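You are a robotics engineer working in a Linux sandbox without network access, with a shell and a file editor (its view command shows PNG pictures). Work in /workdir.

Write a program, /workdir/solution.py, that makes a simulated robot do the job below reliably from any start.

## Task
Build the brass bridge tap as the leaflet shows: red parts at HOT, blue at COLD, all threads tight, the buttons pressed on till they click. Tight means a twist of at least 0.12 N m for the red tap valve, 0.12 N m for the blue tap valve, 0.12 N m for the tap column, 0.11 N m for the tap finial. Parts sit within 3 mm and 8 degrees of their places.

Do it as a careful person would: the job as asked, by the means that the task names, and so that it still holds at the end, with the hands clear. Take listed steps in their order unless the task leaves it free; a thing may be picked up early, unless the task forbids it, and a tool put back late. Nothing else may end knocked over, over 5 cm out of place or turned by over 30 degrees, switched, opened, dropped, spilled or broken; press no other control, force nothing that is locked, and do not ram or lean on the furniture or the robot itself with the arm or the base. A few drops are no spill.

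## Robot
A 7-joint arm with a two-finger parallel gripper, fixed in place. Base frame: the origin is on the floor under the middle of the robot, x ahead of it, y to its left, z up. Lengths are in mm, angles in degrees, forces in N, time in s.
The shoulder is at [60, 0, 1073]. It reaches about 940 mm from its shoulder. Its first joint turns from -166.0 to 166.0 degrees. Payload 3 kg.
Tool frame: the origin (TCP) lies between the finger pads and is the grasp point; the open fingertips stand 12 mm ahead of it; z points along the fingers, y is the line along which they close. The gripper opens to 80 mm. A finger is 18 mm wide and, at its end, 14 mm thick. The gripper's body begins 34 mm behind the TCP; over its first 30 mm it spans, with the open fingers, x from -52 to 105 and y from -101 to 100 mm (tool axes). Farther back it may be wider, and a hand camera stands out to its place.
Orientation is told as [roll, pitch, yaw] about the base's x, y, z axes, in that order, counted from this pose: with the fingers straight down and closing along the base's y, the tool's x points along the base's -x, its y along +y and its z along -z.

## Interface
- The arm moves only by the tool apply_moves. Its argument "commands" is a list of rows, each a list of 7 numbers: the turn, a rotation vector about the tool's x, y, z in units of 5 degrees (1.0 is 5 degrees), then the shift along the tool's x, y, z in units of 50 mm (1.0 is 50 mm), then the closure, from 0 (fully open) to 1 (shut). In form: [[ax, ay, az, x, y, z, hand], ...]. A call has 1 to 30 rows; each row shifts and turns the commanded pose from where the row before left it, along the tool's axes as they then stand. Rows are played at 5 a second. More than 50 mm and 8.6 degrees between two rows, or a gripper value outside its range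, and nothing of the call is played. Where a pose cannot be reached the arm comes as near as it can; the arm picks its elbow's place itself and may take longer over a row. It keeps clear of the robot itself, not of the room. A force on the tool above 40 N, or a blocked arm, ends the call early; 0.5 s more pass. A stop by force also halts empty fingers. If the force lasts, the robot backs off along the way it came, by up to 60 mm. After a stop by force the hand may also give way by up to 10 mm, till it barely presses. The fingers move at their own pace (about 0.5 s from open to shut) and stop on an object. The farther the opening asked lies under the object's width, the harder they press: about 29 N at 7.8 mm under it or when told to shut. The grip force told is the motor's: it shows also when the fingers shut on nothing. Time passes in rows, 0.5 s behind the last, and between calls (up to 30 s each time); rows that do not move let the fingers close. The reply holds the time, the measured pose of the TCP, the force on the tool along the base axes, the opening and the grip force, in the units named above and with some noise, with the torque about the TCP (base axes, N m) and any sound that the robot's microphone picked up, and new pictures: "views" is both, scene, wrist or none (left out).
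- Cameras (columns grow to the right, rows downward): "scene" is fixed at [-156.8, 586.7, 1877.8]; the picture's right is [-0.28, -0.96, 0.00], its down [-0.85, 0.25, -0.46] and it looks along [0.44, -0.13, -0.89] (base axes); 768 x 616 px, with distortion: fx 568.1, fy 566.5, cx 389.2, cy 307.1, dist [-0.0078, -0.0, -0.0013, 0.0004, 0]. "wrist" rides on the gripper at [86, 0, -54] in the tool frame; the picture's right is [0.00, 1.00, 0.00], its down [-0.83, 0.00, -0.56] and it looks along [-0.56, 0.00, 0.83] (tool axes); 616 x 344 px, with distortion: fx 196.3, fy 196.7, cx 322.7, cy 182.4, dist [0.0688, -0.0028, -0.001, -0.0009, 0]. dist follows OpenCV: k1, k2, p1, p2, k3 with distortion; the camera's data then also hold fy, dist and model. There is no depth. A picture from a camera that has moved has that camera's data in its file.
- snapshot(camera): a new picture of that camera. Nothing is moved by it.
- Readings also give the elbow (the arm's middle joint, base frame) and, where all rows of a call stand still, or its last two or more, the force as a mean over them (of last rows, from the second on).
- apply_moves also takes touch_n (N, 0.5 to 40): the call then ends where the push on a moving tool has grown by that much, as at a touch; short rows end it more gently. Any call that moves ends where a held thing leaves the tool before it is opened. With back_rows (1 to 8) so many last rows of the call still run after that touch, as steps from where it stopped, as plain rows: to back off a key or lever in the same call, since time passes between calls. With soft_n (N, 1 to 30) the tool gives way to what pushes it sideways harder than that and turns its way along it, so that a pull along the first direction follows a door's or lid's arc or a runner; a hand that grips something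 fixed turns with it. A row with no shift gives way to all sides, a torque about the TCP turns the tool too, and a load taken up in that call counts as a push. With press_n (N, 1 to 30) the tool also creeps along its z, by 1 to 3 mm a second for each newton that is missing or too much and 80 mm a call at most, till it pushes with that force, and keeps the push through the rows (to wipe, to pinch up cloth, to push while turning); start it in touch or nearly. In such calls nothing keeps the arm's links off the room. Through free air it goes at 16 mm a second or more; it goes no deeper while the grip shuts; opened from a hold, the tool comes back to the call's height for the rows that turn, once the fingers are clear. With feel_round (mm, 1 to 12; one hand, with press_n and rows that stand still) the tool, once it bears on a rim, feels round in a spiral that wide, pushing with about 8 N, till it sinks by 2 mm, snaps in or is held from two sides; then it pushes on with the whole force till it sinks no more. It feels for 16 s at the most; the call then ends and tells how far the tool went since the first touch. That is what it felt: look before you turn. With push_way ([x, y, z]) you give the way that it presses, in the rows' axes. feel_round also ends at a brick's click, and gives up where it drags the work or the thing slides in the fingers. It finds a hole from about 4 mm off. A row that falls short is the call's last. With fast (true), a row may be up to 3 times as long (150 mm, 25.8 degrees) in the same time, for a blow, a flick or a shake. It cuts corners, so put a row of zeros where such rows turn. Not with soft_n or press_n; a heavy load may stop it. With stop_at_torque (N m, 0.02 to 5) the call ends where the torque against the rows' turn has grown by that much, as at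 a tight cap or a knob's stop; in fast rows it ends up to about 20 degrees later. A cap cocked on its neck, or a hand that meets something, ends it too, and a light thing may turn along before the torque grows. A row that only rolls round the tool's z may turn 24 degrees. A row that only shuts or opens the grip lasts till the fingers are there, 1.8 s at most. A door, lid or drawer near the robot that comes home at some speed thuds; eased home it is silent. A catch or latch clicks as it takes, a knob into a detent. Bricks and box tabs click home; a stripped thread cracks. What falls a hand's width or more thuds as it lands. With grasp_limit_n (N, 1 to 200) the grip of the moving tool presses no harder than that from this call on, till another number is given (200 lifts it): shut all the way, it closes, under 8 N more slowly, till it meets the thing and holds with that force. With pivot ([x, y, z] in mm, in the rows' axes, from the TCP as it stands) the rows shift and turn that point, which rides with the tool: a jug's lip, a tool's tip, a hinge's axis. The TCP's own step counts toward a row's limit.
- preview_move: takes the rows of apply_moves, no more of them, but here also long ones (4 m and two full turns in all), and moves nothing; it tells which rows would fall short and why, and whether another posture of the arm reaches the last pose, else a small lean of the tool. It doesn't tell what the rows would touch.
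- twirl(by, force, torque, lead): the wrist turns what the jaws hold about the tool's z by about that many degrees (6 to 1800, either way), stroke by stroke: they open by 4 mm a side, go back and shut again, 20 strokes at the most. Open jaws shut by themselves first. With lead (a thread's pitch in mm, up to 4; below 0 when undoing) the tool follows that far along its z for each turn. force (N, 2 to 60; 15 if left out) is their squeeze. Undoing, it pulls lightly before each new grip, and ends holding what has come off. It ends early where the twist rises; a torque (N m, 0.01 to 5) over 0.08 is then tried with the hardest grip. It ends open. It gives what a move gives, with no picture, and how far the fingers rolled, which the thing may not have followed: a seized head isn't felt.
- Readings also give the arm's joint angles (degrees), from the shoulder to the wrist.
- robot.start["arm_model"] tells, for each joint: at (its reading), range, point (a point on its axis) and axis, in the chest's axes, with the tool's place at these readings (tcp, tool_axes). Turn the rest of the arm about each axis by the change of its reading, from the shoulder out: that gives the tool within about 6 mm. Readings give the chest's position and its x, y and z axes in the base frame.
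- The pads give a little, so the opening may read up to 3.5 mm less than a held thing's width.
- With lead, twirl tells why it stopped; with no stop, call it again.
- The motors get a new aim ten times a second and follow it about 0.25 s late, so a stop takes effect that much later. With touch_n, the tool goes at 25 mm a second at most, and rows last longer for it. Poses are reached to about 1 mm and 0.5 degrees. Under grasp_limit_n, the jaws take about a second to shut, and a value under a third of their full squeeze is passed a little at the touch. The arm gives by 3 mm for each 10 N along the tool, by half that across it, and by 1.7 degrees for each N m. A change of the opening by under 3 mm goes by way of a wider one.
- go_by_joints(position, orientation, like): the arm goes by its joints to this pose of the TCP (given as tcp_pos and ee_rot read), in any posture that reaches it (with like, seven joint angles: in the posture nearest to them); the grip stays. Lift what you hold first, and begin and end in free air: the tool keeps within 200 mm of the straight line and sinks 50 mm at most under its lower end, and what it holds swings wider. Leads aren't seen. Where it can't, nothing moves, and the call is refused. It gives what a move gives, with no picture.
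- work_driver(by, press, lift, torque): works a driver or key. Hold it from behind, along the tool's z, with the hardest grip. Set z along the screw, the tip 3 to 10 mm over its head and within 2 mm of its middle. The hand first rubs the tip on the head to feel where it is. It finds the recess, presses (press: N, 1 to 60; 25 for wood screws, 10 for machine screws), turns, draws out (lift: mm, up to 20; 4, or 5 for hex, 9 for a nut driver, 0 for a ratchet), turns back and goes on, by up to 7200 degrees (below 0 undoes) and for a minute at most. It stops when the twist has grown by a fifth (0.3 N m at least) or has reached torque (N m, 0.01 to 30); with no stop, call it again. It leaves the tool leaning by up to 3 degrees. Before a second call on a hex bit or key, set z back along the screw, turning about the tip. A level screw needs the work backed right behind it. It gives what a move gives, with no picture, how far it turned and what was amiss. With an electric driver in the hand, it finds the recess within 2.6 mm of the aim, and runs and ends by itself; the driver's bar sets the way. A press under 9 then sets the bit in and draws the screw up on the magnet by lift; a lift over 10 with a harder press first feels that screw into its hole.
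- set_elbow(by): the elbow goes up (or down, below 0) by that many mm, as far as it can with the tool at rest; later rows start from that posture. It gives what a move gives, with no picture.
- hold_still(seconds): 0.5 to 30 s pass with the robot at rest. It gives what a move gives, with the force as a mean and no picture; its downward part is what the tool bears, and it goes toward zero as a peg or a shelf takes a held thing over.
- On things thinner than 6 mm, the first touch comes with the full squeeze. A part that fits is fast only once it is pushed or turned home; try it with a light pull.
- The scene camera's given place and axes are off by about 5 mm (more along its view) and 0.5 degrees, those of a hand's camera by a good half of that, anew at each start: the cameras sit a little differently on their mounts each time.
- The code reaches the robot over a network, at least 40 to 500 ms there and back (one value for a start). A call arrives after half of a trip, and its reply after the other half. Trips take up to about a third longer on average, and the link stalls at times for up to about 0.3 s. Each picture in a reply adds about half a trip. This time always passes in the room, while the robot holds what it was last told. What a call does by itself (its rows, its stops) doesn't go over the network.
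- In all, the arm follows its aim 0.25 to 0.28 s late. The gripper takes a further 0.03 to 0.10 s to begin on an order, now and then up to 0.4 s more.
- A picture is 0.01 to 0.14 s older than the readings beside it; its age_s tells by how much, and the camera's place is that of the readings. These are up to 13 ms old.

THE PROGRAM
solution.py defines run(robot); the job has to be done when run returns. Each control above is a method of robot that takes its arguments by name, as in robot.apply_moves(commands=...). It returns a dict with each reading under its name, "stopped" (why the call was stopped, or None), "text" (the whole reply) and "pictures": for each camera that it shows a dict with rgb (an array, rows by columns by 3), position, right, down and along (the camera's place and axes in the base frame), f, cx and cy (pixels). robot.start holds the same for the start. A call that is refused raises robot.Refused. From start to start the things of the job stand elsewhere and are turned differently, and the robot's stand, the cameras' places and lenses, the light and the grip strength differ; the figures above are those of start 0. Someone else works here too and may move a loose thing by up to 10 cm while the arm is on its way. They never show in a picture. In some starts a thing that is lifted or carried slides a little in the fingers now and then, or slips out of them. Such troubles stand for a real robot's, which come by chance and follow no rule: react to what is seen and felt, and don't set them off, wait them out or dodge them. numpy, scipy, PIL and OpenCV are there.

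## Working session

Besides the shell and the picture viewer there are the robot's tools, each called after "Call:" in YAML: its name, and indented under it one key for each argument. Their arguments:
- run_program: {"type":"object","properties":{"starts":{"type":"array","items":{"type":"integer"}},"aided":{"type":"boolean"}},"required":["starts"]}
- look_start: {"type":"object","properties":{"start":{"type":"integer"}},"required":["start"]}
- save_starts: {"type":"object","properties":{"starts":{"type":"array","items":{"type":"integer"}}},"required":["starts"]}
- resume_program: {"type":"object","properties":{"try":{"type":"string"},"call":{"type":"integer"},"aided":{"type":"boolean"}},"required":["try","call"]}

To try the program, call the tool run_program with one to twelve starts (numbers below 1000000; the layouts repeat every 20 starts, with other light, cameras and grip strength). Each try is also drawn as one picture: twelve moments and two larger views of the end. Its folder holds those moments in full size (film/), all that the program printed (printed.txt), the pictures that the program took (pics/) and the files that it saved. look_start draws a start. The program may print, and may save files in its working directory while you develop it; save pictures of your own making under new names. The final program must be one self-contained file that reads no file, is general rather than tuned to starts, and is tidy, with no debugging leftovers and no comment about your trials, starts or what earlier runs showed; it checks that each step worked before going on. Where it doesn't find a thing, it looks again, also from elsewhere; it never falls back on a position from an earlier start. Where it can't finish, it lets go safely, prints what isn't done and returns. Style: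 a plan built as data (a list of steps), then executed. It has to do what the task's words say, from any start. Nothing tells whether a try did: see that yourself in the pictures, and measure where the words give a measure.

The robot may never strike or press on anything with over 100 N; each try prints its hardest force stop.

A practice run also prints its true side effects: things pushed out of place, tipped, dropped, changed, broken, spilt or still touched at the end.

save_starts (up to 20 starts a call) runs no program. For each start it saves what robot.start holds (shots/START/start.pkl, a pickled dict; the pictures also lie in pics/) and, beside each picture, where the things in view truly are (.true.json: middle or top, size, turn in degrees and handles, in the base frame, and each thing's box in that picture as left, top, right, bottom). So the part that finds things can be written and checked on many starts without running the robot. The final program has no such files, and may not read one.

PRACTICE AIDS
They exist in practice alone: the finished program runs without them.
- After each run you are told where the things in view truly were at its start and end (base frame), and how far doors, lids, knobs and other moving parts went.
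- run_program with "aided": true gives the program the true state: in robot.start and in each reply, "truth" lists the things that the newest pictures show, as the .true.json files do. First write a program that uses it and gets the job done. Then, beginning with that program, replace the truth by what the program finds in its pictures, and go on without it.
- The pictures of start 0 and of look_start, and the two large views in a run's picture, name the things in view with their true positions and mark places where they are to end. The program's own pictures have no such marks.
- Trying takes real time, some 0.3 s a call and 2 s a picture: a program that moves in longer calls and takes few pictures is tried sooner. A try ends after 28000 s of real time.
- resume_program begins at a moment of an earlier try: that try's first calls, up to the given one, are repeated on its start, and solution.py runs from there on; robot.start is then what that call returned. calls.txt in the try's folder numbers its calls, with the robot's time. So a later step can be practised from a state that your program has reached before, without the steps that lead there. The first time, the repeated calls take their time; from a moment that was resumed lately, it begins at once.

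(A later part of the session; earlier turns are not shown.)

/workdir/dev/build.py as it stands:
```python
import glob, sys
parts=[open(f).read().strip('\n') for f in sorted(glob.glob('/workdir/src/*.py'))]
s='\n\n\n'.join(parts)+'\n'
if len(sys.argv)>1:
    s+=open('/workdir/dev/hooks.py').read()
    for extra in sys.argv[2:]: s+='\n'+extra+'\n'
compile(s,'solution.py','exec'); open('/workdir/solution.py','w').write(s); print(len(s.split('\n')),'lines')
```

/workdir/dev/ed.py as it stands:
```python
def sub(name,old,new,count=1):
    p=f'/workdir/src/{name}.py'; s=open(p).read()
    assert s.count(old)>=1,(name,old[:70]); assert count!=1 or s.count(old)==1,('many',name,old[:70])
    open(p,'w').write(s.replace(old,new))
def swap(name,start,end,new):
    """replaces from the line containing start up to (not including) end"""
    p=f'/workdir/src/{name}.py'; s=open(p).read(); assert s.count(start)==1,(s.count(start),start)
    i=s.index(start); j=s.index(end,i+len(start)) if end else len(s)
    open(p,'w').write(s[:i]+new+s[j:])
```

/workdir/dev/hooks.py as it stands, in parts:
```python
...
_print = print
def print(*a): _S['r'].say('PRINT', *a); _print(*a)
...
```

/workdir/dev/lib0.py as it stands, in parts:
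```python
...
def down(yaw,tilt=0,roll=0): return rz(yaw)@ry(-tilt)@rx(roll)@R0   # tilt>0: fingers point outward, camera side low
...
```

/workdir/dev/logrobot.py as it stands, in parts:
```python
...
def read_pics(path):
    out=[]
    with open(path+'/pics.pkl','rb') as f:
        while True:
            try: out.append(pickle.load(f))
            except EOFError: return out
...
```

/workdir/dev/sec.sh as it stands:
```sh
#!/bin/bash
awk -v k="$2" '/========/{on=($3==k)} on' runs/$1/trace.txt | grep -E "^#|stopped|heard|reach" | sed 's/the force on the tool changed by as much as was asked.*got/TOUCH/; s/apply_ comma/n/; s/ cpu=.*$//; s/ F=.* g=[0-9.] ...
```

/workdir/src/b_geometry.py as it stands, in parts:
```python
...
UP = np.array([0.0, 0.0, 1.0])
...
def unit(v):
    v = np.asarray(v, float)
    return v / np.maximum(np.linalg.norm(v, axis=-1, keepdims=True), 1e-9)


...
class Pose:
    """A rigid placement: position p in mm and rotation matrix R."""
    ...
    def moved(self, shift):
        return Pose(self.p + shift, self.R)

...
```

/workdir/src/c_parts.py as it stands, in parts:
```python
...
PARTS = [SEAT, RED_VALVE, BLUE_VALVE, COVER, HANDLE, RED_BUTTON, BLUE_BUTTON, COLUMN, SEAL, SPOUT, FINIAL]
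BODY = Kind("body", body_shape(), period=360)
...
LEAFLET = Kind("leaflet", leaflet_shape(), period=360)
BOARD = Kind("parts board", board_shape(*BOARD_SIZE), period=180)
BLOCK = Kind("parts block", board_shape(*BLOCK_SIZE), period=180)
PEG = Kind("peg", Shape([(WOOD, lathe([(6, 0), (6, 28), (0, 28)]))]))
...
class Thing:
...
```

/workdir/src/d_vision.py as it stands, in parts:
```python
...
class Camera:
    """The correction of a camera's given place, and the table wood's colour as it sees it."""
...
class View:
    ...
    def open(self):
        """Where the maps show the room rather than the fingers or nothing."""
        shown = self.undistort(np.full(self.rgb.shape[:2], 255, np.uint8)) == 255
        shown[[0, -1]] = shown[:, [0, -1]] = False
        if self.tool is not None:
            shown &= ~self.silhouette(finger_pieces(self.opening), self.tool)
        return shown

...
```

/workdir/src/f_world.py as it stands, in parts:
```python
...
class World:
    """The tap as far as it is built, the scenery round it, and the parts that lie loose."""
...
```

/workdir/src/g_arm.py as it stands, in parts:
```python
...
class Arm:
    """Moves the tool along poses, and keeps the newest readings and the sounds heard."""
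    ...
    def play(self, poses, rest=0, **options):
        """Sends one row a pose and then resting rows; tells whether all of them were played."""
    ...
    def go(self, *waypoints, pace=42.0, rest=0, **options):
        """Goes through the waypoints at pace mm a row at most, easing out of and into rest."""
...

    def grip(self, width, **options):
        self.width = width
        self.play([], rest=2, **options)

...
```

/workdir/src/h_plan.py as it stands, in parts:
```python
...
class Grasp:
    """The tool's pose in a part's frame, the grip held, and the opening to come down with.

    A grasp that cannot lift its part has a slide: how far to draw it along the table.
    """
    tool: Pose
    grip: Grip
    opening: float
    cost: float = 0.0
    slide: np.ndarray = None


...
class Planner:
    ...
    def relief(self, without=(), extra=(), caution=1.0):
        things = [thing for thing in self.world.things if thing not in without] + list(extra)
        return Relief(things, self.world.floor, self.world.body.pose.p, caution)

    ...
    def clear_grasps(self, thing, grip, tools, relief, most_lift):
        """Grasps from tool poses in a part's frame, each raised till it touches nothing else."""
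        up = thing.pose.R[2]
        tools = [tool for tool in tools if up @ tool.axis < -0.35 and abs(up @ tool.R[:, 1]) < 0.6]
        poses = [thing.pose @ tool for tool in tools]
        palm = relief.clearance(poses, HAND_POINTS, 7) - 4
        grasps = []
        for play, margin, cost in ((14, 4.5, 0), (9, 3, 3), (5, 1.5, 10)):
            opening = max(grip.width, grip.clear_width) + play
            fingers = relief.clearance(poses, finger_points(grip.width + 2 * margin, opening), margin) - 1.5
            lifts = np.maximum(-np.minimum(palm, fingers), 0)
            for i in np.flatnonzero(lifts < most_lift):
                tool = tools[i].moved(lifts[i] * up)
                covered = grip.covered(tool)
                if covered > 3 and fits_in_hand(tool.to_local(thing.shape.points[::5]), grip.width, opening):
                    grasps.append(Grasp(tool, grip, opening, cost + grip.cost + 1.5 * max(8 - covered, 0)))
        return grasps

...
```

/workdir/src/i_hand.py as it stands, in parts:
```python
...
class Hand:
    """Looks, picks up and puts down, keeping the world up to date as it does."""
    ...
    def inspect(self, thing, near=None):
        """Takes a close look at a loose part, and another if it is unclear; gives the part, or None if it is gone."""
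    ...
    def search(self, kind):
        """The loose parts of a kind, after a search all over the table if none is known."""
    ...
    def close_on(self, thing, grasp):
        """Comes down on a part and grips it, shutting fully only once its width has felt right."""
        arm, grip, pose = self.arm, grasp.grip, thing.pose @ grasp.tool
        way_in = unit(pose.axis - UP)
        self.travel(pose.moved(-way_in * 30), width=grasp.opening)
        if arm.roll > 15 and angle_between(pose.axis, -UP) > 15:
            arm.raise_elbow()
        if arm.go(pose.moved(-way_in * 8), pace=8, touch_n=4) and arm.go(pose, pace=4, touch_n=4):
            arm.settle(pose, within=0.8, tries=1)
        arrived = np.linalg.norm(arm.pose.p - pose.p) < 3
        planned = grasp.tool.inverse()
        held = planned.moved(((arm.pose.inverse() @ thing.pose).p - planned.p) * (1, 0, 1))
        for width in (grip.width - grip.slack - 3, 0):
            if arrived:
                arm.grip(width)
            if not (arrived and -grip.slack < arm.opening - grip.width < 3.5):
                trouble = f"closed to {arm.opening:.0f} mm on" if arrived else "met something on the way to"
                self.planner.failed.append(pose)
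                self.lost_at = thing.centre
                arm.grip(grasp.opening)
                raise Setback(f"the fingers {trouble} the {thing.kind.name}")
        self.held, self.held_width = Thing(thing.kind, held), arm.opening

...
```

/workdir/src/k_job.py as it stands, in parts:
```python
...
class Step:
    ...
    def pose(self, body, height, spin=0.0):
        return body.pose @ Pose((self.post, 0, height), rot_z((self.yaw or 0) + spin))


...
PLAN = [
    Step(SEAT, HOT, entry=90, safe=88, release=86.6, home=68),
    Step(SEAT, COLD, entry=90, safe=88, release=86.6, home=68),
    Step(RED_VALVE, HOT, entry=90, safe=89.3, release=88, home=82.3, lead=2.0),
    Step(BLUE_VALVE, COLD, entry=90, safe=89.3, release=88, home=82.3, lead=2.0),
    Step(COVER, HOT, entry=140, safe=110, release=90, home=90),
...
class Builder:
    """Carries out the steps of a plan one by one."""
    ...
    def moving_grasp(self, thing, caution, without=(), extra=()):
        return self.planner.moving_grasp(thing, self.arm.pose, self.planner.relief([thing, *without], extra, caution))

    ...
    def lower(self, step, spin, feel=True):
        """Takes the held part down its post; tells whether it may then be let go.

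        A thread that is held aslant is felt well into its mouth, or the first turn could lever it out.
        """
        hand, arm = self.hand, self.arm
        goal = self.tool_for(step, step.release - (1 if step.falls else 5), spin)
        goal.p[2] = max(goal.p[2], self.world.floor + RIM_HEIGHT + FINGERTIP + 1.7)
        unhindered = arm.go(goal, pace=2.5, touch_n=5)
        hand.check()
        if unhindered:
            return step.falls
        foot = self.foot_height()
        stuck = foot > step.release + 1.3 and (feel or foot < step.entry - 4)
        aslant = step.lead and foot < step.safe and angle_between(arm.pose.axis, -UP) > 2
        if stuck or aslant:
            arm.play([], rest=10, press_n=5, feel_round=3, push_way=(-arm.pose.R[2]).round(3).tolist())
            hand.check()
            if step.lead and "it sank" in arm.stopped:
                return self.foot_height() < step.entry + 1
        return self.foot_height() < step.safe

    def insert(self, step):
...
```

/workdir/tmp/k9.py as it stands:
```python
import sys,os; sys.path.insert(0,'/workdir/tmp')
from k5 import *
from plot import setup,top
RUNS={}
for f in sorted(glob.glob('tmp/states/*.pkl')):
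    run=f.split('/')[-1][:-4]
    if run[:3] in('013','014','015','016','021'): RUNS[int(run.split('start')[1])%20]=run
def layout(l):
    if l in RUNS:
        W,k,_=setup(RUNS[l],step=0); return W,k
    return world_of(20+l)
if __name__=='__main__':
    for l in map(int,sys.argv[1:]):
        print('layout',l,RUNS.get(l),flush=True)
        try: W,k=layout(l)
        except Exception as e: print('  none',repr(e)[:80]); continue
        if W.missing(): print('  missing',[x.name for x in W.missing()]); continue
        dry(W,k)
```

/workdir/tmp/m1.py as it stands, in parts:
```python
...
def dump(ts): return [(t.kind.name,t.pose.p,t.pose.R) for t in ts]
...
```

```bash
cd /workdir; python - <<'E'
import glob,re
for f in sorted(glob.glob('runs/031*/trace.txt')):
    L=open(f).read().split('\n'); s=-1
    for i,l in enumerate(L):
        if '========' in l: s=int(l.split('========')[1].split()[0])
        if '> pick' in l: k=l.split('> pick ')[1].split(' cost')[0]
        if 'feel_=' in l and k in('red valve','blue valve','column','finial'):
            j=i+1
            while ' twirl ' not in L[j] and j<i+4: j+=1
            print(f[5:16],k,re.search(r' r=\[[^]]*\]',l)[0],re.sub(r'.*the tool went since the first touch:','',l)[:50],L[i+1][2:26],re.sub(r'.*fingers rolled','',L[j])[:60] if ' twirl ' in L[j] else '')
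E
grep -B5 "PRINT.*met something" runs/031_start74/trace.txt | sed -n 1,6p | cut -c1-330; for s in 93 72 77; do grep -A1 "PRINT TIGHT" runs/031_start$s/trace.txt | tail -1; done
```

```text
031_start36 blue valve  r=[0.1,-4.8,89.5]  [-0.2, -0.3, 0.0] stopped in row 10: it sank and  < lower True foot=88.4 c : 1030.0 strokes: 7
031_start74 red valve  r=[-0.3,-0.2,69.3]  [-0.2, 0.1, 0.0] stopped in row 10: it sank and b < lower True foot=156.2  
031_start79 blue valve  r=[-0.1,-5.1,48.4]  [0.0, 0.0, -0.1] stopped in row 10: it sank and b < lower True foot=87.6 c : 1040.0 strokes: 7
031_start84 finial  r=[0.3,0.7,97.9]  [-0.2, 0.1, -0.2] < lower True foot=209.3  : 1030.0 strokes: 7
031_start93 finial  r=[0.1,-0.2,40.9]  [-0.2, -0.4, -0.2] < lower False foot=209.3 
506 apply_ comma=7 t=1147.3 p=[422.6,452.6,1164.8] r=[0.1,0.2,70.5] F=[0.9,0.4,-0.5] T=[-0.05,0.03,-0.03] w=24.2 g=0.1
507 snapshot {'camera': 'wrist'} 
# < track_tap True p=[445.5,516.7,904.] yaw=-44.28 cpu=0.1
# < gauge spout at the middle post dz=-0.0 yaw=0.4 tilt=0 views=1 cpu=0.2
# COLUMN [([422.0, 451.0, 1091.0], -20.0), ([445.0, 517.0, 1050.0], 21.0)]
# PRINT finial at the middle post: the fingers met something on the way to the finial
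# > pick seal cost=29.2 open=40.92359231572889 lean=36
# > pick finial cost=24.1 open=39.312038887844594 lean=12
# > pick seal cost=19.2 open=32.6 lean=35
```

```bash
cd /workdir; cp -r src src_031; cat > tmp/e11.py <<'E'
import sys; sys.path.insert(0,'/workdir/dev')
from ed import *
sub('h_plan','''    A grasp that cannot lift its part has a slide: how far to draw it along the table.
''','''    A cramped grasp has so little room that the fingers may catch on an edge beside the part.
    A grasp that cannot lift its part has a slide: how far to draw it along the table.
''')
sub('h_plan','''    cost: float = 0.0
    slide:''','''    cost: float = 0.0
    cramped: bool = False
    slide:''')
sub('h_plan','''                    grasps.append(Grasp(tool, grip, opening, cost + grip.cost + 1.5 * max(8 - covered, 0)))
''','''                    total = cost + grip.cost + 1.5 * max(8 - covered, 0)
                    grasps.append(Grasp(tool, grip, opening, total, cramped=relief.caution < 1))
''')
sub('g_arm','''    def grip(self, width, **options):''','''    def feel_down(self):
        """Feels round for the way past a rim that the tool bears on, and follows it straight down."""
        self.play([], rest=10, press_n=5, feel_round=3, push_way=(-self.pose.R[2]).round(3).tolist())

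    def grip(self, width, **options):''')
sub('k_job','''            arm.play([], rest=10, press_n=5, feel_round=3, push_way=(-arm.pose.R[2]).round(3).tolist())
''','''            arm.feel_down()
''')
sub('i_hand','''        way_in = unit(pose.axis - UP)
''','''        way_in = -UP if grasp.cramped else unit(pose.axis - UP)
''')
sub('i_hand','''        arrived = np.linalg.norm(arm.pose.p - pose.p) < 3
''','''        elif grasp.cramped and arm.stopped:
            arm.feel_down()
            arm.go(arm.pose.moved(max(pose.p[2] - arm.pose.p[2], 1) * UP), pace=4)
        arrived = np.linalg.norm(arm.pose.p - pose.p) < (4.5 if grasp.cramped else 3)
''')
E
python tmp/e11.py
cat > dev/cramp.py <<'E'
# practice: resumed just after a part was laid in a trap; plans as if the tap were built, and frees the part
from logrobot import read_pics
_KN={k.name:k for k in PARTS+[BODY,LEAFLET,BOARD,BLOCK,PEG]}
def _things(ts): return [Thing(_KN[a],Pose(b,Rotation.from_matrix(c).as_matrix())) for a,b,c in ts]
def _plain_run(r):
    r.start={**pickle.load(open(f'/workdir/runs/{RUN}/start.pkl','rb')),**r.start}
    s,last=pickle.load(open(f'/workdir/tmp/{RUN}.pkl','rb'))
    arm=Arm(r); arm.camera=Camera(Pose(*s['mount']),s['wood']); arm.width=arm.opening
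    W=World(_things(s['tap'])[0]); W.scenery=_things(s['scenery']); W.loose=_things(s['loose']); W.usual_match=s['usual']
    W.bare_spots=pickle.load(open(f'/workdir/runs/{RUN}/bare.pkl','rb'))
    hand=Hand(arm,W); b=Builder(hand,PLAN); pl=b.planner; built=_things(last['tap'])[1:]
    thing=hand.inspect(min(W.loose,key=lambda t:np.linalg.norm((t.centre-arm.pose.p)[:2])))
    for _ in range(4):
        g=b.moving_grasp(thing,0.4,extra=built)
        if not g: _print('none'); pl.failed.clear(); thing=hand.inspect(thing); continue
        try:
            hand.close_on(thing,g); _print('HELD',round(g.cost),arm.opening); pl.failed+=[arm.pose]*2
            hand.held=None; arm.grip(g.opening); _print(arm.go(arm.pose.moved(45*UP),pace=12))
        except Setback as e: print(e)
        thing=hand.inspect(thing)
E
python - <<'E'
import sys,pickle; sys.path.insert(0,'dev')
from logrobot import read_pics
for run in ('031_start86','031_start77'):
    L=open(f'runs/{run}/trace.txt').read().split('\n'); i=[i for i,l in enumerate(L) if 'PRINT trap' in l][0]; n=int(L[i-1].split()[0]); print(run,L[i-1][:60])
    P=[p for p in read_pics('runs/'+run) if p['tag']]
    pickle.dump(([p for p in P if p['n']>n][0]['tag']['state'],[p for p in P if p['n']<339][-1]['tag']['state']),open(f'tmp/{run}.pkl','wb'))
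E
python dev/build.py dev "RUN='031_start86'" "$(cat dev/cramp.py)"; python -c "import solution"
```

```text
031_start86 53 apply_ comma=4 t=134.5 p=[317.6,706.2,947.3] r=[-0.2,0.0,
031_start77 53 apply_ comma=4 t=130.2 p=[195.2,655.6,945.9] r=[0.0,-0.1,
2850 lines
```

Call:
resume_program:
  try: "031_start86"
  call: 53
  aided: true

```text
start 86: the program ran to its end; ended at 221 s after 48 calls; force stops 0; side effects: none; picture: runs/032_start86/film.png
truly, at the start (base frame, mm): bridge tap body middle [414.0, 584.0, 949.0], turned -64.0 degrees; valve seat middle [283.0, 643.0, 910.0], turned 135.0 degrees; valve cover middle [317.0, 384.0, 917.0], turned 96.0 degrees; cross handle middle [363.0, 279.0, 912.0], turned 94.0 degrees; valve seat middle [86.0, 581.0, 910.0], turned -160.0 degrees; valve cover middle [657.0, 394.0, 917.0], turned 30.0 degrees; cross handle middle [542.0, 153.0, 924.0], turned -3.0 degrees; spout seal middle [701.0, 159.0, 908.0], turned -108.0 degrees; swan spout middle [578.0, 350.0, 948.0], turned 47.0 degrees; spout seal middle [513.0, 258.0, 920.0], turned -144.0 degrees; red tap valve middle [340.0, 468.0, 933.0], turned 167.0 degrees; red tap button middle [129.0, 849.0, 912.0], turned -178.0 degrees; blue tap valve middle [268.0, 763.0, 933.0], turned -71.0 degrees; blue tap button middle [100.0, 793.0, 912.0], turned 148.0 degrees; tap column middle [115.0, 539.0, 968.0], turned -167.0 degrees; tap finial middle [270.0, 474.0, 921.0], turned -77.0 degrees
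truly, at the end (base frame, mm): bridge tap body middle [414.0, 584.0, 949.0], turned -64.0 degrees; valve seat middle [283.0, 643.0, 910.0], turned 135.0 degrees; valve cover middle [317.0, 384.0, 917.0], turned 96.0 degrees; cross handle middle [363.0, 279.0, 912.0], turned 94.0 degrees; valve seat middle [86.0, 581.0, 910.0], turned -160.0 degrees; valve cover middle [657.0, 394.0, 917.0], turned 30.0 degrees; cross handle middle [542.0, 153.0, 924.0], turned -3.0 degrees; spout seal middle [701.0, 159.0, 908.0], turned -108.0 degrees; swan spout middle [578.0, 350.0, 948.0], turned 47.0 degrees; spout seal middle [513.0, 258.0, 920.0], turned -144.0 degrees; red tap valve middle [340.0, 468.0, 933.0], turned 167.0 degrees; red tap button middle [129.0, 849.0, 912.0], turned -178.0 degrees; blue tap valve middle [268.0, 763.0, 933.0], turned -71.0 degrees; blue tap button middle [100.0, 793.0, 912.0], turned 148.0 degrees; tap column middle [115.0, 539.0, 968.0], turned -167.0 degrees; tap finial middle [318.0, 704.0, 921.0], turned 42.0 degrees
HELD 29 24.9
True
HELD 39 24.3
True
none
HELD 37 24.9
True
```

```bash
cd /workdir; cp tmp/solution_028.py solution.py; grep -E -A2 "feel_=|touch=4.*stopped" runs/032_start86/trace.txt | sed 's/the force on the tool changed by as much as was asked.*got/TOUCH/; s/apply_ comma/n/; s/ T=[^ ]*//; s/mean force: \[[^]]*\]//' | cut -c1-260
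```

```text
21 n=4 touch=4 t=171.7 p=[312.7,707.7,941.8] r=[-0.1,-4.1,-33.8] F=[0.1,-0.6,1.6] w=30.7 g=0.9 stopped in row 4: TOUCH
22 n=10 press=5 feel_=3 push_=[0.071, 0.002, 0.997] t=179.2 p=[309.4,709.5,917.1] r=[-0.3,-3.6,-33.6] F=[-0.2,1.0,-0.4] w=30.6 g=0.2  the tool went since the first touch: [-3.4, 1.7, -24.6] stopped in row 10: it sank and bears again, or is held from two sides;
23 n=2 t=180.4 p=[309.5,709.2,922.5] r=[-0.3,-3.6,-33.6] F=[0.3,0.0,-0.5] w=30.6 g=0.0
24 n=2 t=181.8 p=[309.5,709.2,922.2] r=[-0.3,-3.6,-33.6] F=[0.5,0.4,-0.4] w=24.3 g=36.7 
```

```bash
cd /workdir; python dev/build.py && cp solution.py tmp/solution_033.py && cp -r src src_033; awk 'length>120' solution.py; python tmp/unused.py | tail -5; grep -n "Grasp(" solution.py; grep -n -i -E "truth|open\(|pickle|import " solution.py; OMP_NUM_THREADS=1 timeout 60 python tmp/k9.py 4 | tail -3 | cut -c1-150; diff tmp/solution_028.py solution.py | grep -c '^>'
```

```text
2738 lines
once: ['__matmul__', '__str__']
undefined: set()
1772:                    grasps.append(Grasp(tool, grip, opening, total, cramped=relief.caution < 1))
9:import itertools
10:import re
11:from collections import Counter, defaultdict
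12:from contextlib import suppress
13:from dataclasses import dataclass, field, replace
14:from functools import cached_property
16:import cv2
17:import numpy as np
18:from scipy import ndimage
19:from scipy.spatial import ConvexHull, cKDTree
20:from scipy.spatial.transform import Rotation
616:    def open(self):
     shift red valve r=823 tilt 0 cost 2 lean 12 at [ 1. -1. 52.] -> lean 12 tilt 0 r=709 moved 391 cpu 0.4
     shift seal r=448 tilt 0 cost 3 lean 0 at [ 0.  0. 14.] -> lean 0 tilt 0 r=481 moved 134 cpu 0.4
     shift seat r=804 tilt 0 cost 1 lean 4 at [-0. -0. 14.] -> lean 4 tilt 0 r=542 moved 598 cpu 0.4
100
```

Call:
run_program:
  starts: [132,133,134,135,136,137,138,139,140,141,142,143]

```text
start 132: the program ran to its end; ended at 1586 s after 789 calls; force stops 0; side effects: none; picture: runs/033_start132/film.png
truly, at the start (base frame, mm): bridge tap body middle [299.0, 537.0, 949.0], turned -42.0 degrees; valve seat middle [83.0, 509.0, 910.0], turned -159.0 degrees; valve cover middle [374.0, 272.0, 929.0], turned -166.0 degrees; cross handle middle [469.0, 221.0, 924.0], turned -48.0 degrees; valve seat middle [11.0, 614.0, 910.0], turned 37.0 degrees; valve cover middle [228.0, 424.0, 917.0], turned 59.0 degrees; cross handle middle [587.0, 204.0, 912.0], turned 22.0 degrees; spout seal middle [284.0, 381.0, 908.0], turned 100.0 degrees; swan spout middle [495.0, 359.0, 948.0], turned 47.0 degrees; spout seal middle [470.0, 538.0, 908.0], turned -25.0 degrees; red tap valve middle [143.0, 549.0, 933.0], turned 16.0 degrees; red tap button middle [66.0, 796.0, 912.0], turned -39.0 degrees; blue tap valve middle [395.0, 620.0, 933.0], turned 163.0 degrees; blue tap button middle [39.0, 762.0, 912.0], turned 104.0 degrees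; tap column middle [-56.0, 800.0, 968.0], turned -47.0 degrees; tap finial middle [235.0, 729.0, 914.0], turned 94.0 degrees
truly, at the end (base frame, mm): bridge tap body middle [299.0, 537.0, 949.0], turned -42.0 degrees; valve cover middle [363.0, 480.0, 1007.0], turned -110.0 degrees; cross handle middle [236.0, 594.0, 1029.0], turned -42.0 degrees; valve cover middle [236.0, 594.0, 1007.0], turned 32.0 degrees; cross handle middle [363.0, 480.0, 1029.0], turned -34.0 degrees; spout seal middle [300.0, 537.0, 1054.0], turned 138.0 degrees; swan spout middle [254.0, 485.0, 1093.0], turned -41.0 degrees; spout seal middle [300.0, 537.0, 1100.0], turned -73.0 degrees; red tap button middle [236.0, 593.0, 1045.0], turned -33.0 degrees; blue tap button middle [363.0, 480.0, 1045.0], turned 7.0 degrees; tap column middle [299.0, 537.0, 1050.0], turned 50.0 degrees; tap finial middle [299.0, 537.0, 1122.0], turned 118.0 degrees; parts board middle [458.0, 298.0, 924.0], turned -43.0 degrees; leaflet middle [469.0, 751.0, 1037.0], turned -43.0 degrees
t be gripped on its post
handle at COLD: it cannot be gripped on its post
handle at COLD: it cannot be gripped on its post
handle at COLD: it cannot be gripped on its post
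handle at COLD: it cannot be gripped on its post
handle at COLD: it cannot be gripped on its post
handle at COLD: it cannot be gripped on its post
handle at COLD: it cannot be gripped on its post
handle at COLD: it cannot be gripped on its post
handle at COLD: it cannot be gripped on its post
handle at COLD: it cannot be gripped on its post
handle at COLD: it cannot be gripped on its post
handle at COLD: it cannot be gripped on its post
handle at COLD: it cannot be gripped on its post
handle at COLD: it cannot be gripped on its post
handle at COLD: it cannot be gripped on its post
handle at COLD: it cannot be gripped on its post
handle at COLD: it cannot be gripped on its post
handle at COLD: it cannot be gripped on its post
handle at COLD: it cannot be gripped on its post
handle at COLD: it cannot be gripped on its post
handle at COLD: it cannot be gripped on its post
handle at COLD: it cannot be gripped on its post
handle at COLD: it cannot be gripped on its post
handle at COLD: it cannot be gripped on its post
handle at COLD: it cannot be gripped on its post
handle at COLD: it cannot be gripped on its post
handle at COLD: it cannot be gripped on its post
handle at COLD: it cannot be gripped on its post
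handle at COLD: it cannot be gripped on its post
handle at COLD: it cannot be gripped on its post
handle at COLD: it cannot be gripped on its post
handle at COLD: it cannot be gripped on its post
handle at COLD: it cannot be gripped on its post
handle at COLD: it cannot be gripped on its post
handle at COLD: it cannot be gripped on its post
handle at COLD: it cannot be gripped on its post
handle at COLD: it cannot be gripped on its post
handle at COLD: it cannot be gripped on its post
handle at COLD: it cannot be gripped on its post
handle at COLD: it cannot be gripped on its post
handle at COLD: it cannot be gripped on its post
handle at COLD: it cannot be gripped on its post
handle at COLD: it cannot be gripped on its post
handle at COLD: it cannot be gripped on its post
handle at COLD: it cannot be gripped on its post
handle at COLD: it cannot be gripped on its post
handle at COLD: it cannot be gripped on its post
handle at COLD: it cannot be gripped on its post
handle at COLD: it cannot be gripped on its post
handle at COLD: it cannot be gripped on its post
Not done: handle at COLD

start 133: the program ran to its end; ended at 1322 s after 527 calls; force stops 0; side effects: none; picture: runs/033_start133/film.png
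truly, at the start (base frame, mm): bridge tap body middle [650.0, 120.0, 949.0], turned -90.0 degrees; valve seat middle [561.0, 223.0, 910.0], turned 98.0 degrees; valve cover middle [510.0, 104.0, 917.0], turned -111.0 degrees; cross handle middle [523.0, -347.0, 912.0], turned 169.0 degrees; valve seat middle [725.0, 316.0, 910.0], turned -107.0 degrees; valve cover middle [763.0, -164.0, 917.0], turned 99.0 degrees; cross handle middle [673.0, -326.0, 912.0], turned 139.0 degrees; spout seal middle [486.0, -218.0, 908.0], turned 114.0 degrees; swan spout middle [752.0, 139.0, 929.0], turned -173.0 degrees; spout seal middle [739.0, -71.0, 908.0], turned -130.0 degrees; red tap valve middle [523.0, 47.0, 933.0], turned 133.0 degrees; red tap button middle [695.0, 421.0, 930.0], turned -52.0 degrees; blue tap valve middle [616.0, 512.0, 933.0], turned 64.0 degrees; blue tap button middle [611.0, 456.0, 912.0], turned -74.0 degrees; tap column middle [509.0, 187.0, 968.0], turned -104.0 degrees; tap finial middle [749.0, 397.0, 921.0], turned 83.0 degrees
truly, at the end (base frame, mm): bridge tap body middle [649.0, 120.0, 949.0], turned -90.0 degrees; valve cover middle [650.0, 205.0, 1007.0], turned -127.0 degrees; cross handle middle [650.0, 205.0, 1029.0], turned -179.0 degrees; valve cover middle [650.0, 36.0, 1007.0], turned -174.0 degrees; cross handle middle [649.0, 35.0, 1029.0], turned -180.0 degrees; spout seal middle [650.0, 120.0, 1054.0], turned 73.0 degrees; swan spout middle [581.0, 120.0, 1093.0], turned -90.0 degrees; spout seal middle [650.0, 120.0, 1100.0], turned -176.0 degrees; red tap button middle [650.0, 205.0, 1045.0], turned -71.0 degrees; blue tap button middle [649.0, 35.0, 1045.0], turned -69.0 degrees; tap column middle [649.0, 120.0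, 1050.0], turned -138.0 degrees; tap finial middle [649.0, 120.0, 1122.0], turned 43.0 degrees; parts board middle [605.0, -175.0, 924.0], turned -90.0 degrees; leaflet middle [913.0, 128.0, 1037.0], turned -89.0 degrees
The tap is built.

start 134: the program ran to its end; ended at 1323 s after 506 calls; force stops 0; side effects: none; picture: runs/033_start134/film.png
truly, at the start (base frame, mm): bridge tap body middle [445.0, 517.0, 949.0], turned -44.0 degrees; valve seat middle [443.0, 665.0, 910.0], turned 124.0 degrees; valve cover middle [443.0, 374.0, 917.0], turned -121.0 degrees; cross handle middle [607.0, 312.0, 924.0], turned 69.0 degrees; valve seat middle [347.0, 763.0, 910.0], turned 60.0 degrees; valve cover middle [617.0, 122.0, 917.0], turned -138.0 degrees; cross handle middle [684.0, 226.0, 924.0], turned -53.0 degrees; spout seal middle [631.0, 188.0, 920.0], turned 104.0 degrees; swan spout middle [783.0, 429.0, 929.0], turned 18.0 degrees; spout seal middle [539.0, 361.0, 920.0], turned -107.0 degrees; red tap valve middle [393.0, 403.0, 933.0], turned 63.0 degrees; red tap button middle [420.0, 713.0, 912.0], turned 36.0 degrees; blue tap valve middle [342.0, 442.0, 933.0], turned 42.0 degrees; blue tap button middle [293.0, 629.0, 912.0], turned 30.0 degrees; tap column middle [284.0, 519.0, 968.0], turned -16.0 degrees; tap finial middle [251.0, 569.0, 921.0], turned 148.0 degrees
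truly, at the end (base frame, mm): bridge tap body middle [445.0, 517.0, 949.0], turned -44.0 degrees; valve cover middle [506.0, 458.0, 1007.0], turned -109.0 degrees; cross handle middle [384.0, 577.0, 1029.0], turned 136.0 degrees; valve cover middle [384.0, 577.0, 1007.0], turned -170.0 degrees; cross handle middle [506.0, 458.0, 1029.0], turned -44.0 degrees; spout seal middle [445.0, 518.0, 1100.0], turned -164.0 degrees; swan spout middle [398.0, 468.0, 1093.0], turned -44.0 degrees; spout seal middle [445.0, 517.0, 1054.0], turned -141.0 degrees; red tap button middle [384.0, 576.0, 1045.0], turned 144.0 degrees; blue tap button middle [506.0, 458.0, 1045.0], turned 115.0 degrees; tap column middle [445.0, 517.0, 1050.0], turned 77.0 degrees; tap finial middle [445.0, 517.0, 1122.0], turned 135.0 degrees; parts board middle [622.0, 304.0, 924.0], turned -45.0 degrees; leaflet middle [602.0, 744.0, 1037.0], turned -41.0 degrees
red valve at HOT: the red valve slipped out of the fingers
spout at the middle post: the spout slipped out of the fingers
The tap is built.

start 135: the program ran to its end; ended at 1337 s after 602 calls; force stops 0; side effects: none; picture: runs/033_start135/film.png
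truly, at the start (base frame, mm): bridge tap body middle [375.0, 474.0, 949.0], turned -45.0 degrees; valve seat middle [163.0, 559.0, 928.0], turned -42.0 degrees; valve cover middle [542.0, 401.0, 923.0], turned -62.0 degrees; cross handle middle [523.0, 493.0, 912.0], turned -106.0 degrees; valve seat middle [76.0, 700.0, 910.0], turned -136.0 degrees; valve cover middle [350.0, 364.0, 917.0], turned 88.0 degrees; cross handle middle [480.0, 200.0, 924.0], turned -69.0 degrees; spout seal middle [533.0, 120.0, 920.0], turned -2.0 degrees; swan spout middle [695.0, 319.0, 929.0], turned 56.0 degrees; spout seal middle [714.0, 123.0, 908.0], turned 40.0 degrees; red tap valve middle [297.0, 653.0, 933.0], turned 122.0 degrees; red tap button middle [109.0, 708.0, 912.0], turned -35.0 degrees; blue tap valve middle [389.0, 623.0, 933.0], turned 102.0 degrees; blue tap button middle [140.0, 608.0, 930.0], turned 70.0 degrees; tap column middle [230.0, 826.0, 968.0], turned 48.0 degrees; tap finial middle [261.0, 438.0, 921.0], turned 30.0 degrees
truly, at the end (base frame, mm): bridge tap body middle [374.0, 473.0, 949.0], turned -45.0 degrees; valve cover middle [435.0, 414.0, 1007.0], turned -141.0 degrees; cross handle middle [313.0, 533.0, 1029.0], turned -45.0 degrees; valve cover middle [314.0, 533.0, 1007.0], turned 123.0 degrees; cross handle middle [435.0, 414.0, 1029.0], turned -45.0 degrees; spout seal middle [374.0, 473.0, 1054.0], turned 26.0 degrees; swan spout middle [327.0, 424.0, 1093.0], turned -44.0 degrees; spout seal middle [375.0, 474.0, 1100.0], turned 18.0 degrees; red tap button middle [314.0, 533.0, 1045.0], turned 141.0 degrees; blue tap button middle [434.0, 414.0, 1045.0], turned 87.0 degrees; tap column middle [374.0, 473.0, 1050.0],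 turned -54.0 degrees; tap finial middle [374.0, 473.0, 1122.0], turned -24.0 degrees; parts board middle [552.0, 233.0, 924.0], turned -45.0 degrees; leaflet middle [578.0, 662.0, 1037.0], turned -45.0 degrees
The tap is built.

start 136: the program ran to its end; ended at 1437 s after 630 calls; force stops 0; side effects: none; picture: runs/033_start136/film.png
truly, at the start (base frame, mm): bridge tap body middle [297.0, 486.0, 949.0], turned -45.0 degrees; valve seat middle [-69.0, 629.0, 910.0], turned -177.0 degrees; valve cover middle [545.0, 353.0, 917.0], turned -73.0 degrees; cross handle middle [456.0, 491.0, 912.0], turned -118.0 degrees; valve seat middle [-11.0, 548.0, 910.0], turned -29.0 degrees; valve cover middle [559.0, 82.0, 917.0], turned -54.0 degrees; cross handle middle [346.0, 187.0, 912.0], turned 20.0 degrees; spout seal middle [229.0, 352.0, 908.0], turned 172.0 degrees; swan spout middle [436.0, 381.0, 929.0], turned -52.0 degrees; spout seal middle [259.0, 283.0, 908.0], turned 32.0 degrees; red tap valve middle [373.0, 554.0, 933.0], turned -99.0 degrees; red tap button middle [91.0, 781.0, 912.0], turned 70.0 degrees; blue tap valve middle [239.0, 722.0, 933.0], turned -135.0 degrees; blue tap button middle [38.0, 714.0, 912.0], turned 14.0 degrees; tap column middle [120.0, 466.0, 968.0], turned -104.0 degrees; tap finial middle [127.0, 768.0, 915.0], turned 107.0 degrees
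truly, at the end (base frame, mm): bridge tap body middle [297.0, 485.0, 949.0], turned -46.0 degrees; valve cover middle [238.0, 546.0, 1007.0], turned -102.0 degrees; cross handle middle [237.0, 546.0, 1029.0], turned 134.0 degrees; valve cover middle [357.0, 425.0, 1007.0], turned 58.0 degrees; cross handle middle [356.0, 425.0, 1029.0], turned 45.0 degrees; spout seal middle [297.0, 485.0, 1054.0], turned 148.0 degrees; swan spout middle [248.0, 437.0, 1093.0], turned -46.0 degrees; spout seal middle [297.0, 486.0, 1100.0], turned -176.0 degrees; red tap button middle [237.0, 546.0, 1045.0], turned 7.0 degrees; blue tap button middle [356.0, 425.0, 1045.0], turned -110.0 degrees; tap column middle [297.0, 485.0, 1050.0], turned 32.0 degrees; tap finial middle [297.0, 485.0, 1122.0], turned 40.0 degrees; parts board middle [481.0, 233.0, 924.0], turned -45.0 degrees; leaflet middle [473.0, 697.0, 1037.0], turned -45.0 degrees
blue valve at COLD: the blue valve slipped out of the fingers
blue valve at COLD: the blue valve slipped out of the fingers
seal at the middle post: the seal slipped out of the fingers
The tap is built.

start 137: the program ran to its end; ended at 1413 s after 559 calls; force stops 0; side effects: none; picture: runs/033_start137/film.png
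truly, at the start (base frame, mm): bridge tap body middle [326.0, 572.0, 949.0], turned -45.0 degrees; valve seat middle [128.0, 595.0, 910.0], turned -88.0 degrees; valve cover middle [412.0, 366.0, 929.0], turned -22.0 degrees; cross handle middle [619.0, 186.0, 912.0], turned 157.0 degrees; valve seat middle [89.0, 703.0, 928.0], turned -109.0 degrees; valve cover middle [274.0, 473.0, 917.0], turned -109.0 degrees; cross handle middle [480.0, 304.0, 924.0], turned -10.0 degrees; spout seal middle [498.0, 387.0, 920.0], turned 60.0 degrees; swan spout middle [661.0, 372.0, 943.0], turned -4.0 degrees; spout seal middle [471.0, 579.0, 908.0], turned 77.0 degrees; red tap valve middle [150.0, 535.0, 933.0], turned 149.0 degrees; blue tap valve middle [432.0, 617.0, 933.0], turned 173.0 degrees; blue tap button middle [-16.0, 699.0, 912.0], turned -28.0 degrees; tap column middle [325.0, 717.0, 968.0], turned 123.0 degrees; tap finial middle [279.0, 758.0, 915.0], turned 13.0 degrees; parts board middle [530.0, 378.0, 924.0], turned -47.0 degrees
truly, at the end (base frame, mm): bridge tap body middle [326.0, 572.0, 949.0], turned -45.0 degrees; valve cover middle [387.0, 512.0, 1007.0], turned -28.0 degrees; cross handle middle [387.0, 512.0, 1029.0], turned 135.0 degrees; valve cover middle [267.0, 633.0, 1007.0], turned -82.0 degrees; cross handle middle [267.0, 632.0, 1029.0], turned 44.0 degrees; spout seal middle [327.0, 572.0, 1100.0], turned -19.0 degrees; swan spout middle [278.0, 523.0, 1093.0], turned -45.0 degrees; spout seal middle [327.0, 572.0, 1054.0], turned 123.0 degrees; red tap button middle [266.0, 632.0, 1045.0], turned -67.0 degrees; blue tap button middle [386.0, 512.0, 1045.0], turned 13.0 degrees; tap column middle [326.0, 572.0, 1050.0],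 turned -68.0 degrees; tap finial middle [326.0, 572.0, 1122.0], turned -107.0 degrees; parts board middle [530.0, 378.0, 924.0], turned -47.0 degrees; leaflet middle [537.0, 759.0, 1037.0], turned -42.0 degrees
The tap is built.

start 138: the program ran to its end; ended at 1234 s after 438 calls; force stops 0; side effects: none; picture: runs/033_start138/film.png
truly, at the start (base frame, mm): bridge tap body middle [678.0, 108.0, 949.0], turned 94.0 degrees; valve seat middle [533.0, 160.0, 910.0], turned 84.0 degrees; valve cover middle [521.0, -344.0, 917.0], turned -2.0 degrees; cross handle middle [478.0, 65.0, 912.0], turned -123.0 degrees; valve seat middle [685.0, 415.0, 910.0], turned -176.0 degrees; valve cover middle [694.0, -121.0, 917.0], turned -150.0 degrees; cross handle middle [461.0, -233.0, 924.0], turned -18.0 degrees; spout seal middle [454.0, -97.0, 920.0], turned -148.0 degrees; swan spout middle [606.0, -162.0, 948.0], turned 1.0 degrees; spout seal middle [443.0, -166.0, 920.0], turned 112.0 degrees; red tap valve middle [709.0, 335.0, 933.0], turned -18.0 degrees; red tap button middle [665.0, 342.0, 912.0], turned -12.0 degrees; blue tap valve middle [449.0, 507.0, 933.0], turned -90.0 degrees; blue tap button middle [587.0, 363.0, 930.0], turned 87.0 degrees; tap column middle [522.0, 502.0, 968.0], turned 125.0 degrees; tap finial middle [514.0, 232.0, 921.0], turned -77.0 degrees
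truly, at the end (base frame, mm): bridge tap body middle [677.0, 108.0, 949.0], turned 95.0 degrees; valve cover middle [670.0, 193.0, 1007.0], turned 125.0 degrees; cross handle middle [670.0, 193.0, 1029.0], turned -85.0 degrees; valve cover middle [685.0, 23.0, 1007.0], turned -153.0 degrees; cross handle middle [684.0, 24.0, 1029.0], turned 5.0 degrees; spout seal middle [677.0, 108.0, 1054.0], turned 177.0 degrees; swan spout middle [746.0, 114.0, 1093.0], turned 95.0 degrees; spout seal middle [677.0, 108.0, 1100.0], turned 66.0 degrees; red tap button middle [684.0, 24.0, 1045.0], turned -89.0 degrees; blue tap button middle [670.0, 193.0, 1045.0], turned 76.0 degrees; tap column middle [677.0, 108.0, 1050.0], turned -124.0 degrees; tap finial middle [677.0, 108.0, 1122.0], turned 22.0 degrees; leaflet middle [872.0, 105.0, 1037.0], turned -90.0 degrees; parts block middle [550.0, 370.0, 913.0], turned -90.0 degrees
red valve at HOT: the red valve slipped out of the fingers
cover at COLD: the cover slipped out of the fingers
The tap is built.

start 139: the program ran to its end; ended at 1131 s after 495 calls; force stops 1, the hardest at 40 N; side effects: none; picture: runs/033_start139/film.png
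truly, at the start (base frame, mm): bridge tap body middle [576.0, 215.0, 949.0], turned 4.0 degrees; valve seat middle [466.0, 378.0, 910.0], turned 31.0 degrees; valve cover middle [539.0, 353.0, 917.0], turned 49.0 degrees; cross handle middle [706.0, 37.0, 912.0], turned -169.0 degrees; valve seat middle [683.0, 583.0, 910.0], turned 16.0 degrees; valve cover middle [467.0, -32.0, 929.0], turned 167.0 degrees; cross handle middle [509.0, 106.0, 922.0], turned -94.0 degrees; spout seal middle [647.0, -156.0, 917.0], turned 33.0 degrees; swan spout middle [625.0, -10.0, 948.0], turned 0.0 degrees; spout seal middle [427.0, 71.0, 908.0], turned 24.0 degrees; red tap valve middle [692.0, 632.0, 933.0], turned 152.0 degrees; red tap button middle [634.0, 389.0, 912.0], turned 173.0 degrees; blue tap valve middle [556.0, 675.0, 933.0], turned 45.0 degrees; blue tap button middle [518.0, 424.0, 912.0], turned 132.0 degrees; tap column middle [704.0, 341.0, 968.0], turned 92.0 degrees; tap finial middle [444.0, 598.0, 921.0], turned 8.0 degrees
truly, at the end (base frame, mm): bridge tap body middle [576.0, 215.0, 949.0], turned 4.0 degrees; valve cover middle [661.0, 221.0, 1007.0], turned 7.0 degrees; cross handle middle [661.0, 221.0, 1029.0], turned -176.0 degrees; valve cover middle [491.0, 211.0, 1007.0], turned -124.0 degrees; cross handle middle [491.0, 210.0, 1029.0], turned -87.0 degrees; spout seal middle [576.0, 216.0, 1100.0], turned 17.0 degrees; swan spout middle [580.0, 147.0, 1093.0], turned 3.0 degrees; spout seal middle [576.0, 216.0, 1054.0], turned -18.0 degrees; red tap button middle [491.0, 210.0, 1045.0], turned -162.0 degrees; blue tap button middle [661.0, 221.0, 1045.0], turned 76.0 degrees; tap column middle [576.0, 215.0, 1050.0], turned 128.0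 degrees; tap finial middle [576.0, 215.0, 1122.0], turned 69.0 degrees; parts board middle [554.0, -25.0, 924.0], turned -90.0 degrees; leaflet middle [869.0, 247.0, 1037.0], turned -94.0 degrees
The tap is built.

start 140: the program ran to its end; ended at 1251 s after 516 calls; force stops 0; side effects: none; picture: runs/033_start140/film.png
truly, at the start (base frame, mm): bridge tap body middle [494.0, 590.0, 949.0], turned -28.0 degrees; valve seat middle [435.0, 472.0, 910.0], turned -123.0 degrees; valve cover middle [404.0, 411.0, 917.0], turned -165.0 degrees; cross handle middle [589.0, 235.0, 924.0], turned -13.0 degrees; valve seat middle [186.0, 654.0, 928.0], turned 85.0 degrees; valve cover middle [426.0, 338.0, 917.0], turned 180.0 degrees; cross handle middle [694.0, 124.0, 912.0], turned -112.0 degrees; spout seal middle [501.0, 329.0, 920.0], turned -23.0 degrees; swan spout middle [661.0, 364.0, 948.0], turned 45.0 degrees; spout seal middle [598.0, 355.0, 920.0], turned -83.0 degrees; red tap valve middle [351.0, 477.0, 933.0], turned 7.0 degrees; red tap button middle [318.0, 669.0, 930.0], turned -117.0 degrees; blue tap valve middle [71.0, 733.0, 933.0], turned -81.0 degrees; blue tap button middle [245.0, 556.0, 912.0], turned -4.0 degrees; tap column middle [404.0, 778.0, 968.0], turned -138.0 degrees; tap finial middle [260.0, 841.0, 921.0], turned -107.0 degrees
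truly, at the end (base frame, mm): bridge tap body middle [494.0, 590.0, 949.0], turned -28.0 degrees; valve cover middle [569.0, 550.0, 1007.0], turned 154.0 degrees; cross handle middle [419.0, 631.0, 1029.0], turned -28.0 degrees; valve cover middle [419.0, 630.0, 1007.0], turned -112.0 degrees; cross handle middle [569.0, 549.0, 1029.0], turned -119.0 degrees; spout seal middle [494.0, 591.0, 1100.0], turned 35.0 degrees; swan spout middle [461.0, 530.0, 1093.0], turned -28.0 degrees; spout seal middle [494.0, 590.0, 1054.0], turned -136.0 degrees; red tap button middle [419.0, 631.0, 1045.0], turned -101.0 degrees; blue tap button middle [569.0, 550.0, 1045.0], turned -33.0 degrees; tap column middle [494.0, 590.0, 1050.0], turned 14.0 degrees; tap finial middle [494.0, 590.0, 1122.0], turned 165.0 degrees; parts block middle [220.0, 675.0, 913.0], turned -45.0 degrees; leaflet middle [645.0, 735.0, 1037.0], turned -45.0 degrees
The tap is built.

start 141: the program ran to its end; ended at 13 s after 12 calls; force stops 0; side effects: none; picture: runs/033_start141/film.png
truly, at the start (base frame, mm): bridge tap body middle [233.0, 545.0, 949.0], turned -45.0 degrees; valve seat middle [50.0, 479.0, 910.0], turned -176.0 degrees; valve cover middle [188.0, 441.0, 917.0], turned 126.0 degrees; cross handle middle [390.0, 170.0, 919.0], turned 95.0 degrees; valve seat middle [116.0, 518.0, 910.0], turned 2.0 degrees; valve cover middle [406.0, 504.0, 917.0], turned 180.0 degrees; cross handle middle [547.0, 227.0, 912.0], turned -5.0 degrees; spout seal middle [211.0, 349.0, 908.0], turned -131.0 degrees; swan spout middle [316.0, 327.0, 944.0], turned 42.0 degrees; spout seal middle [351.0, 377.0, 920.0], turned -93.0 degrees; red tap valve middle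 [72.0, 542.0, 933.0], turned 65.0 degrees; red tap button middle [3.0, 689.0, 930.0], turned 44.0 degrees; blue tap valve middle [106.0, 768.0, 933.0], turned 160.0 degrees; blue tap button middle [-92.0, 764.0, 912.0], turned -60.0 degrees; tap column middle [17.0, 845.0, 968.0], turned -66.0 degrees; tap finial middle [97.0, 449.0, 921.0], turned -86.0 degrees
truly, at the end (base frame, mm): bridge tap body middle [233.0, 545.0, 949.0], turned -45.0 degrees; valve seat middle [50.0, 479.0, 910.0], turned -176.0 degrees; valve cover middle [188.0, 441.0, 917.0], turned 126.0 degrees; cross handle middle [390.0, 170.0, 919.0], turned 95.0 degrees; valve seat middle [116.0, 518.0, 910.0], turned 2.0 degrees; valve cover middle [406.0, 504.0, 917.0], turned 180.0 degrees; cross handle middle [547.0, 227.0, 912.0], turned -5.0 degrees; spout seal middle [211.0, 349.0, 908.0], turned -131.0 degrees; swan spout middle [316.0, 327.0, 944.0], turned 42.0 degrees; spout seal middle [351.0, 377.0, 920.0], turned -93.0 degrees; red tap valve middle [72.0, 542.0, 933.0], turned 65.0 degrees; red tap button middle [3.0, 689.0, 930.0], turned 44.0 degrees; blue tap valve middle [106.0, 768.0, 933.0], turned 160.0 degrees; blue tap button middle [-92.0, 764.0, 912.0], turned -60.0 degrees; tap column middle [17.0, 845.0, 968.0], turned -66.0 degrees; tap finial middle [97.0, 449.0, 921.0], turned -86.0 degrees
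first look: a move ended early: stopped in row 9: the arm was blocked (arm near the robot's body); the commanded pose is now the measured one
first look: a move ended early: stopped in row 2: the arm was blocked (arm near the robot's body); the commanded pose is now the measured one
first look: a move ended early: stopped in row 2: the arm was blocked (arm near the robot's body); the commanded pose is now the measured one
Not done: the tap body was not found, so no part is fitted.

start 142: the program ran to its end; ended at 1184 s after 488 calls; force stops 0; side effects: none; picture: runs/033_start142/film.png
truly, at the start (base frame, mm): bridge tap body middle [298.0, 523.0, 949.0], turned -41.0 degrees; valve seat middle [223.0, 779.0, 910.0], turned -58.0 degrees; valve cover middle [387.0, 265.0, 929.0], turned -83.0 degrees; cross handle middle [477.0, 233.0, 924.0], turned -30.0 degrees; valve seat middle [142.0, 838.0, 910.0], turned 97.0 degrees; valve cover middle [518.0, 487.0, 917.0], turned 10.0 degrees; cross handle middle [557.0, 80.0, 912.0], turned 164.0 degrees; spout seal middle [432.0, 307.0, 920.0], turned -133.0 degrees; swan spout middle [551.0, 331.0, 948.0], turned 48.0 degrees; spout seal middle [675.0, 264.0, 916.0], turned -114.0 degrees; red tap valve middle [183.0, 456.0, 933.0], turned -125.0 degrees; red tap button middle [121.0, 723.0, 930.0], turned -29.0 degrees; blue tap valve middle [315.0, 333.0, 933.0], turned 179.0 degrees; blue tap button middle [72.0, 591.0, 930.0], turned -83.0 degrees; tap column middle [-14.0, 753.0, 968.0], turned 77.0 degrees; tap finial middle [343.0, 663.0, 921.0], turned 139.0 degrees
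truly, at the end (base frame, mm): bridge tap body middle [298.0, 523.0, 949.0], turned -41.0 degrees; valve cover middle [362.0, 467.0, 1007.0], turned -90.0 degrees; cross handle middle [234.0, 579.0, 1029.0], turned 49.0 degrees; valve cover middle [235.0, 579.0, 1007.0], turned 91.0 degrees; cross handle middle [361.0, 467.0, 1029.0], turned -131.0 degrees; spout seal middle [298.0, 523.0, 1054.0], turned -69.0 degrees; swan spout middle [253.0, 471.0, 1093.0], turned -41.0 degrees; spout seal middle [298.0, 523.0, 1100.0], turned -173.0 degrees; red tap button middle [234.0, 579.0, 1045.0], turned -8.0 degrees; blue tap button middle [361.0, 467.0, 1045.0], turned -59.0 degrees; tap column middle [298.0, 523.0, 1050.0], turned -179.0 degrees; tap finial middle [298.0, 523.0, 1122.0], turned 111.0 degrees; parts board middle [515.0, 269.0, 924.0], turned -42.0 degrees; leaflet middle [464.0, 761.0, 1037.0], turned -46.0 degrees
The tap is built.

start 143: the program ran to its end; ended at 1221 s after 437 calls; force stops 0; side effects: none; picture: runs/033_start143/film.png
truly, at the start (base frame, mm): bridge tap body middle [580.0, 116.0, 949.0], turned 172.0 degrees; valve seat middle [598.0, 278.0, 928.0], turned -171.0 degrees; valve cover middle [650.0, -18.0, 917.0], turned -117.0 degrees; cross handle middle [462.0, -394.0, 912.0], turned 12.0 degrees; valve seat middle [655.0, 332.0, 910.0], turned -174.0 degrees; valve cover middle [660.0, -346.0, 924.0], turned -119.0 degrees; cross handle middle [580.0, -120.0, 924.0], turned 104.0 degrees; spout seal middle [512.0, -123.0, 920.0], turned -135.0 degrees; swan spout middle [420.0, -76.0, 929.0], turned 179.0 degrees; spout seal middle [773.0, -232.0, 908.0], turned 0.0 degrees; red tap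 valve middle [517.0, 441.0, 933.0], turned -72.0 degrees; red tap button middle [583.0, 226.0, 912.0], turned 65.0 degrees; blue tap valve middle [419.0, 257.0, 933.0], turned 19.0 degrees; blue tap button middle [543.0, 289.0, 930.0], turned -123.0 degrees; tap column middle [620.0, 472.0, 968.0], turned 51.0 degrees; tap finial middle [679.0, 232.0, 921.0], turned 85.0 degrees
truly, at the end (base frame, mm): bridge tap body middle [579.0, 116.0, 949.0], turned 172.0 degrees; valve cover middle [664.0, 103.0, 1007.0], turned -79.0 degrees; cross handle middle [496.0, 128.0, 1029.0], turned -8.0 degrees; valve cover middle [496.0, 128.0, 1007.0], turned -139.0 degrees; cross handle middle [664.0, 103.0, 1029.0], turned 172.0 degrees; spout seal middle [580.0, 115.0, 1100.0], turned -179.0 degrees; swan spout middle [591.0, 183.0, 1093.0], turned 171.0 degrees; spout seal middle [579.0, 116.0, 1054.0], turned -40.0 degrees; red tap button middle [664.0, 103.0, 1045.0], turned 57.0 degrees; blue tap button middle [495.0, 128.0, 1045.0], turned -130.0 degrees; tap column middle [579.0, 116.0, 1050.0], turned 161.0 degrees; tap finial middle [579.0, 116.0, 1122.0], turned 119.0 degrees; parts block middle [550.0, 320.0, 913.0], turned -90.0 degrees
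The tap is built.
```

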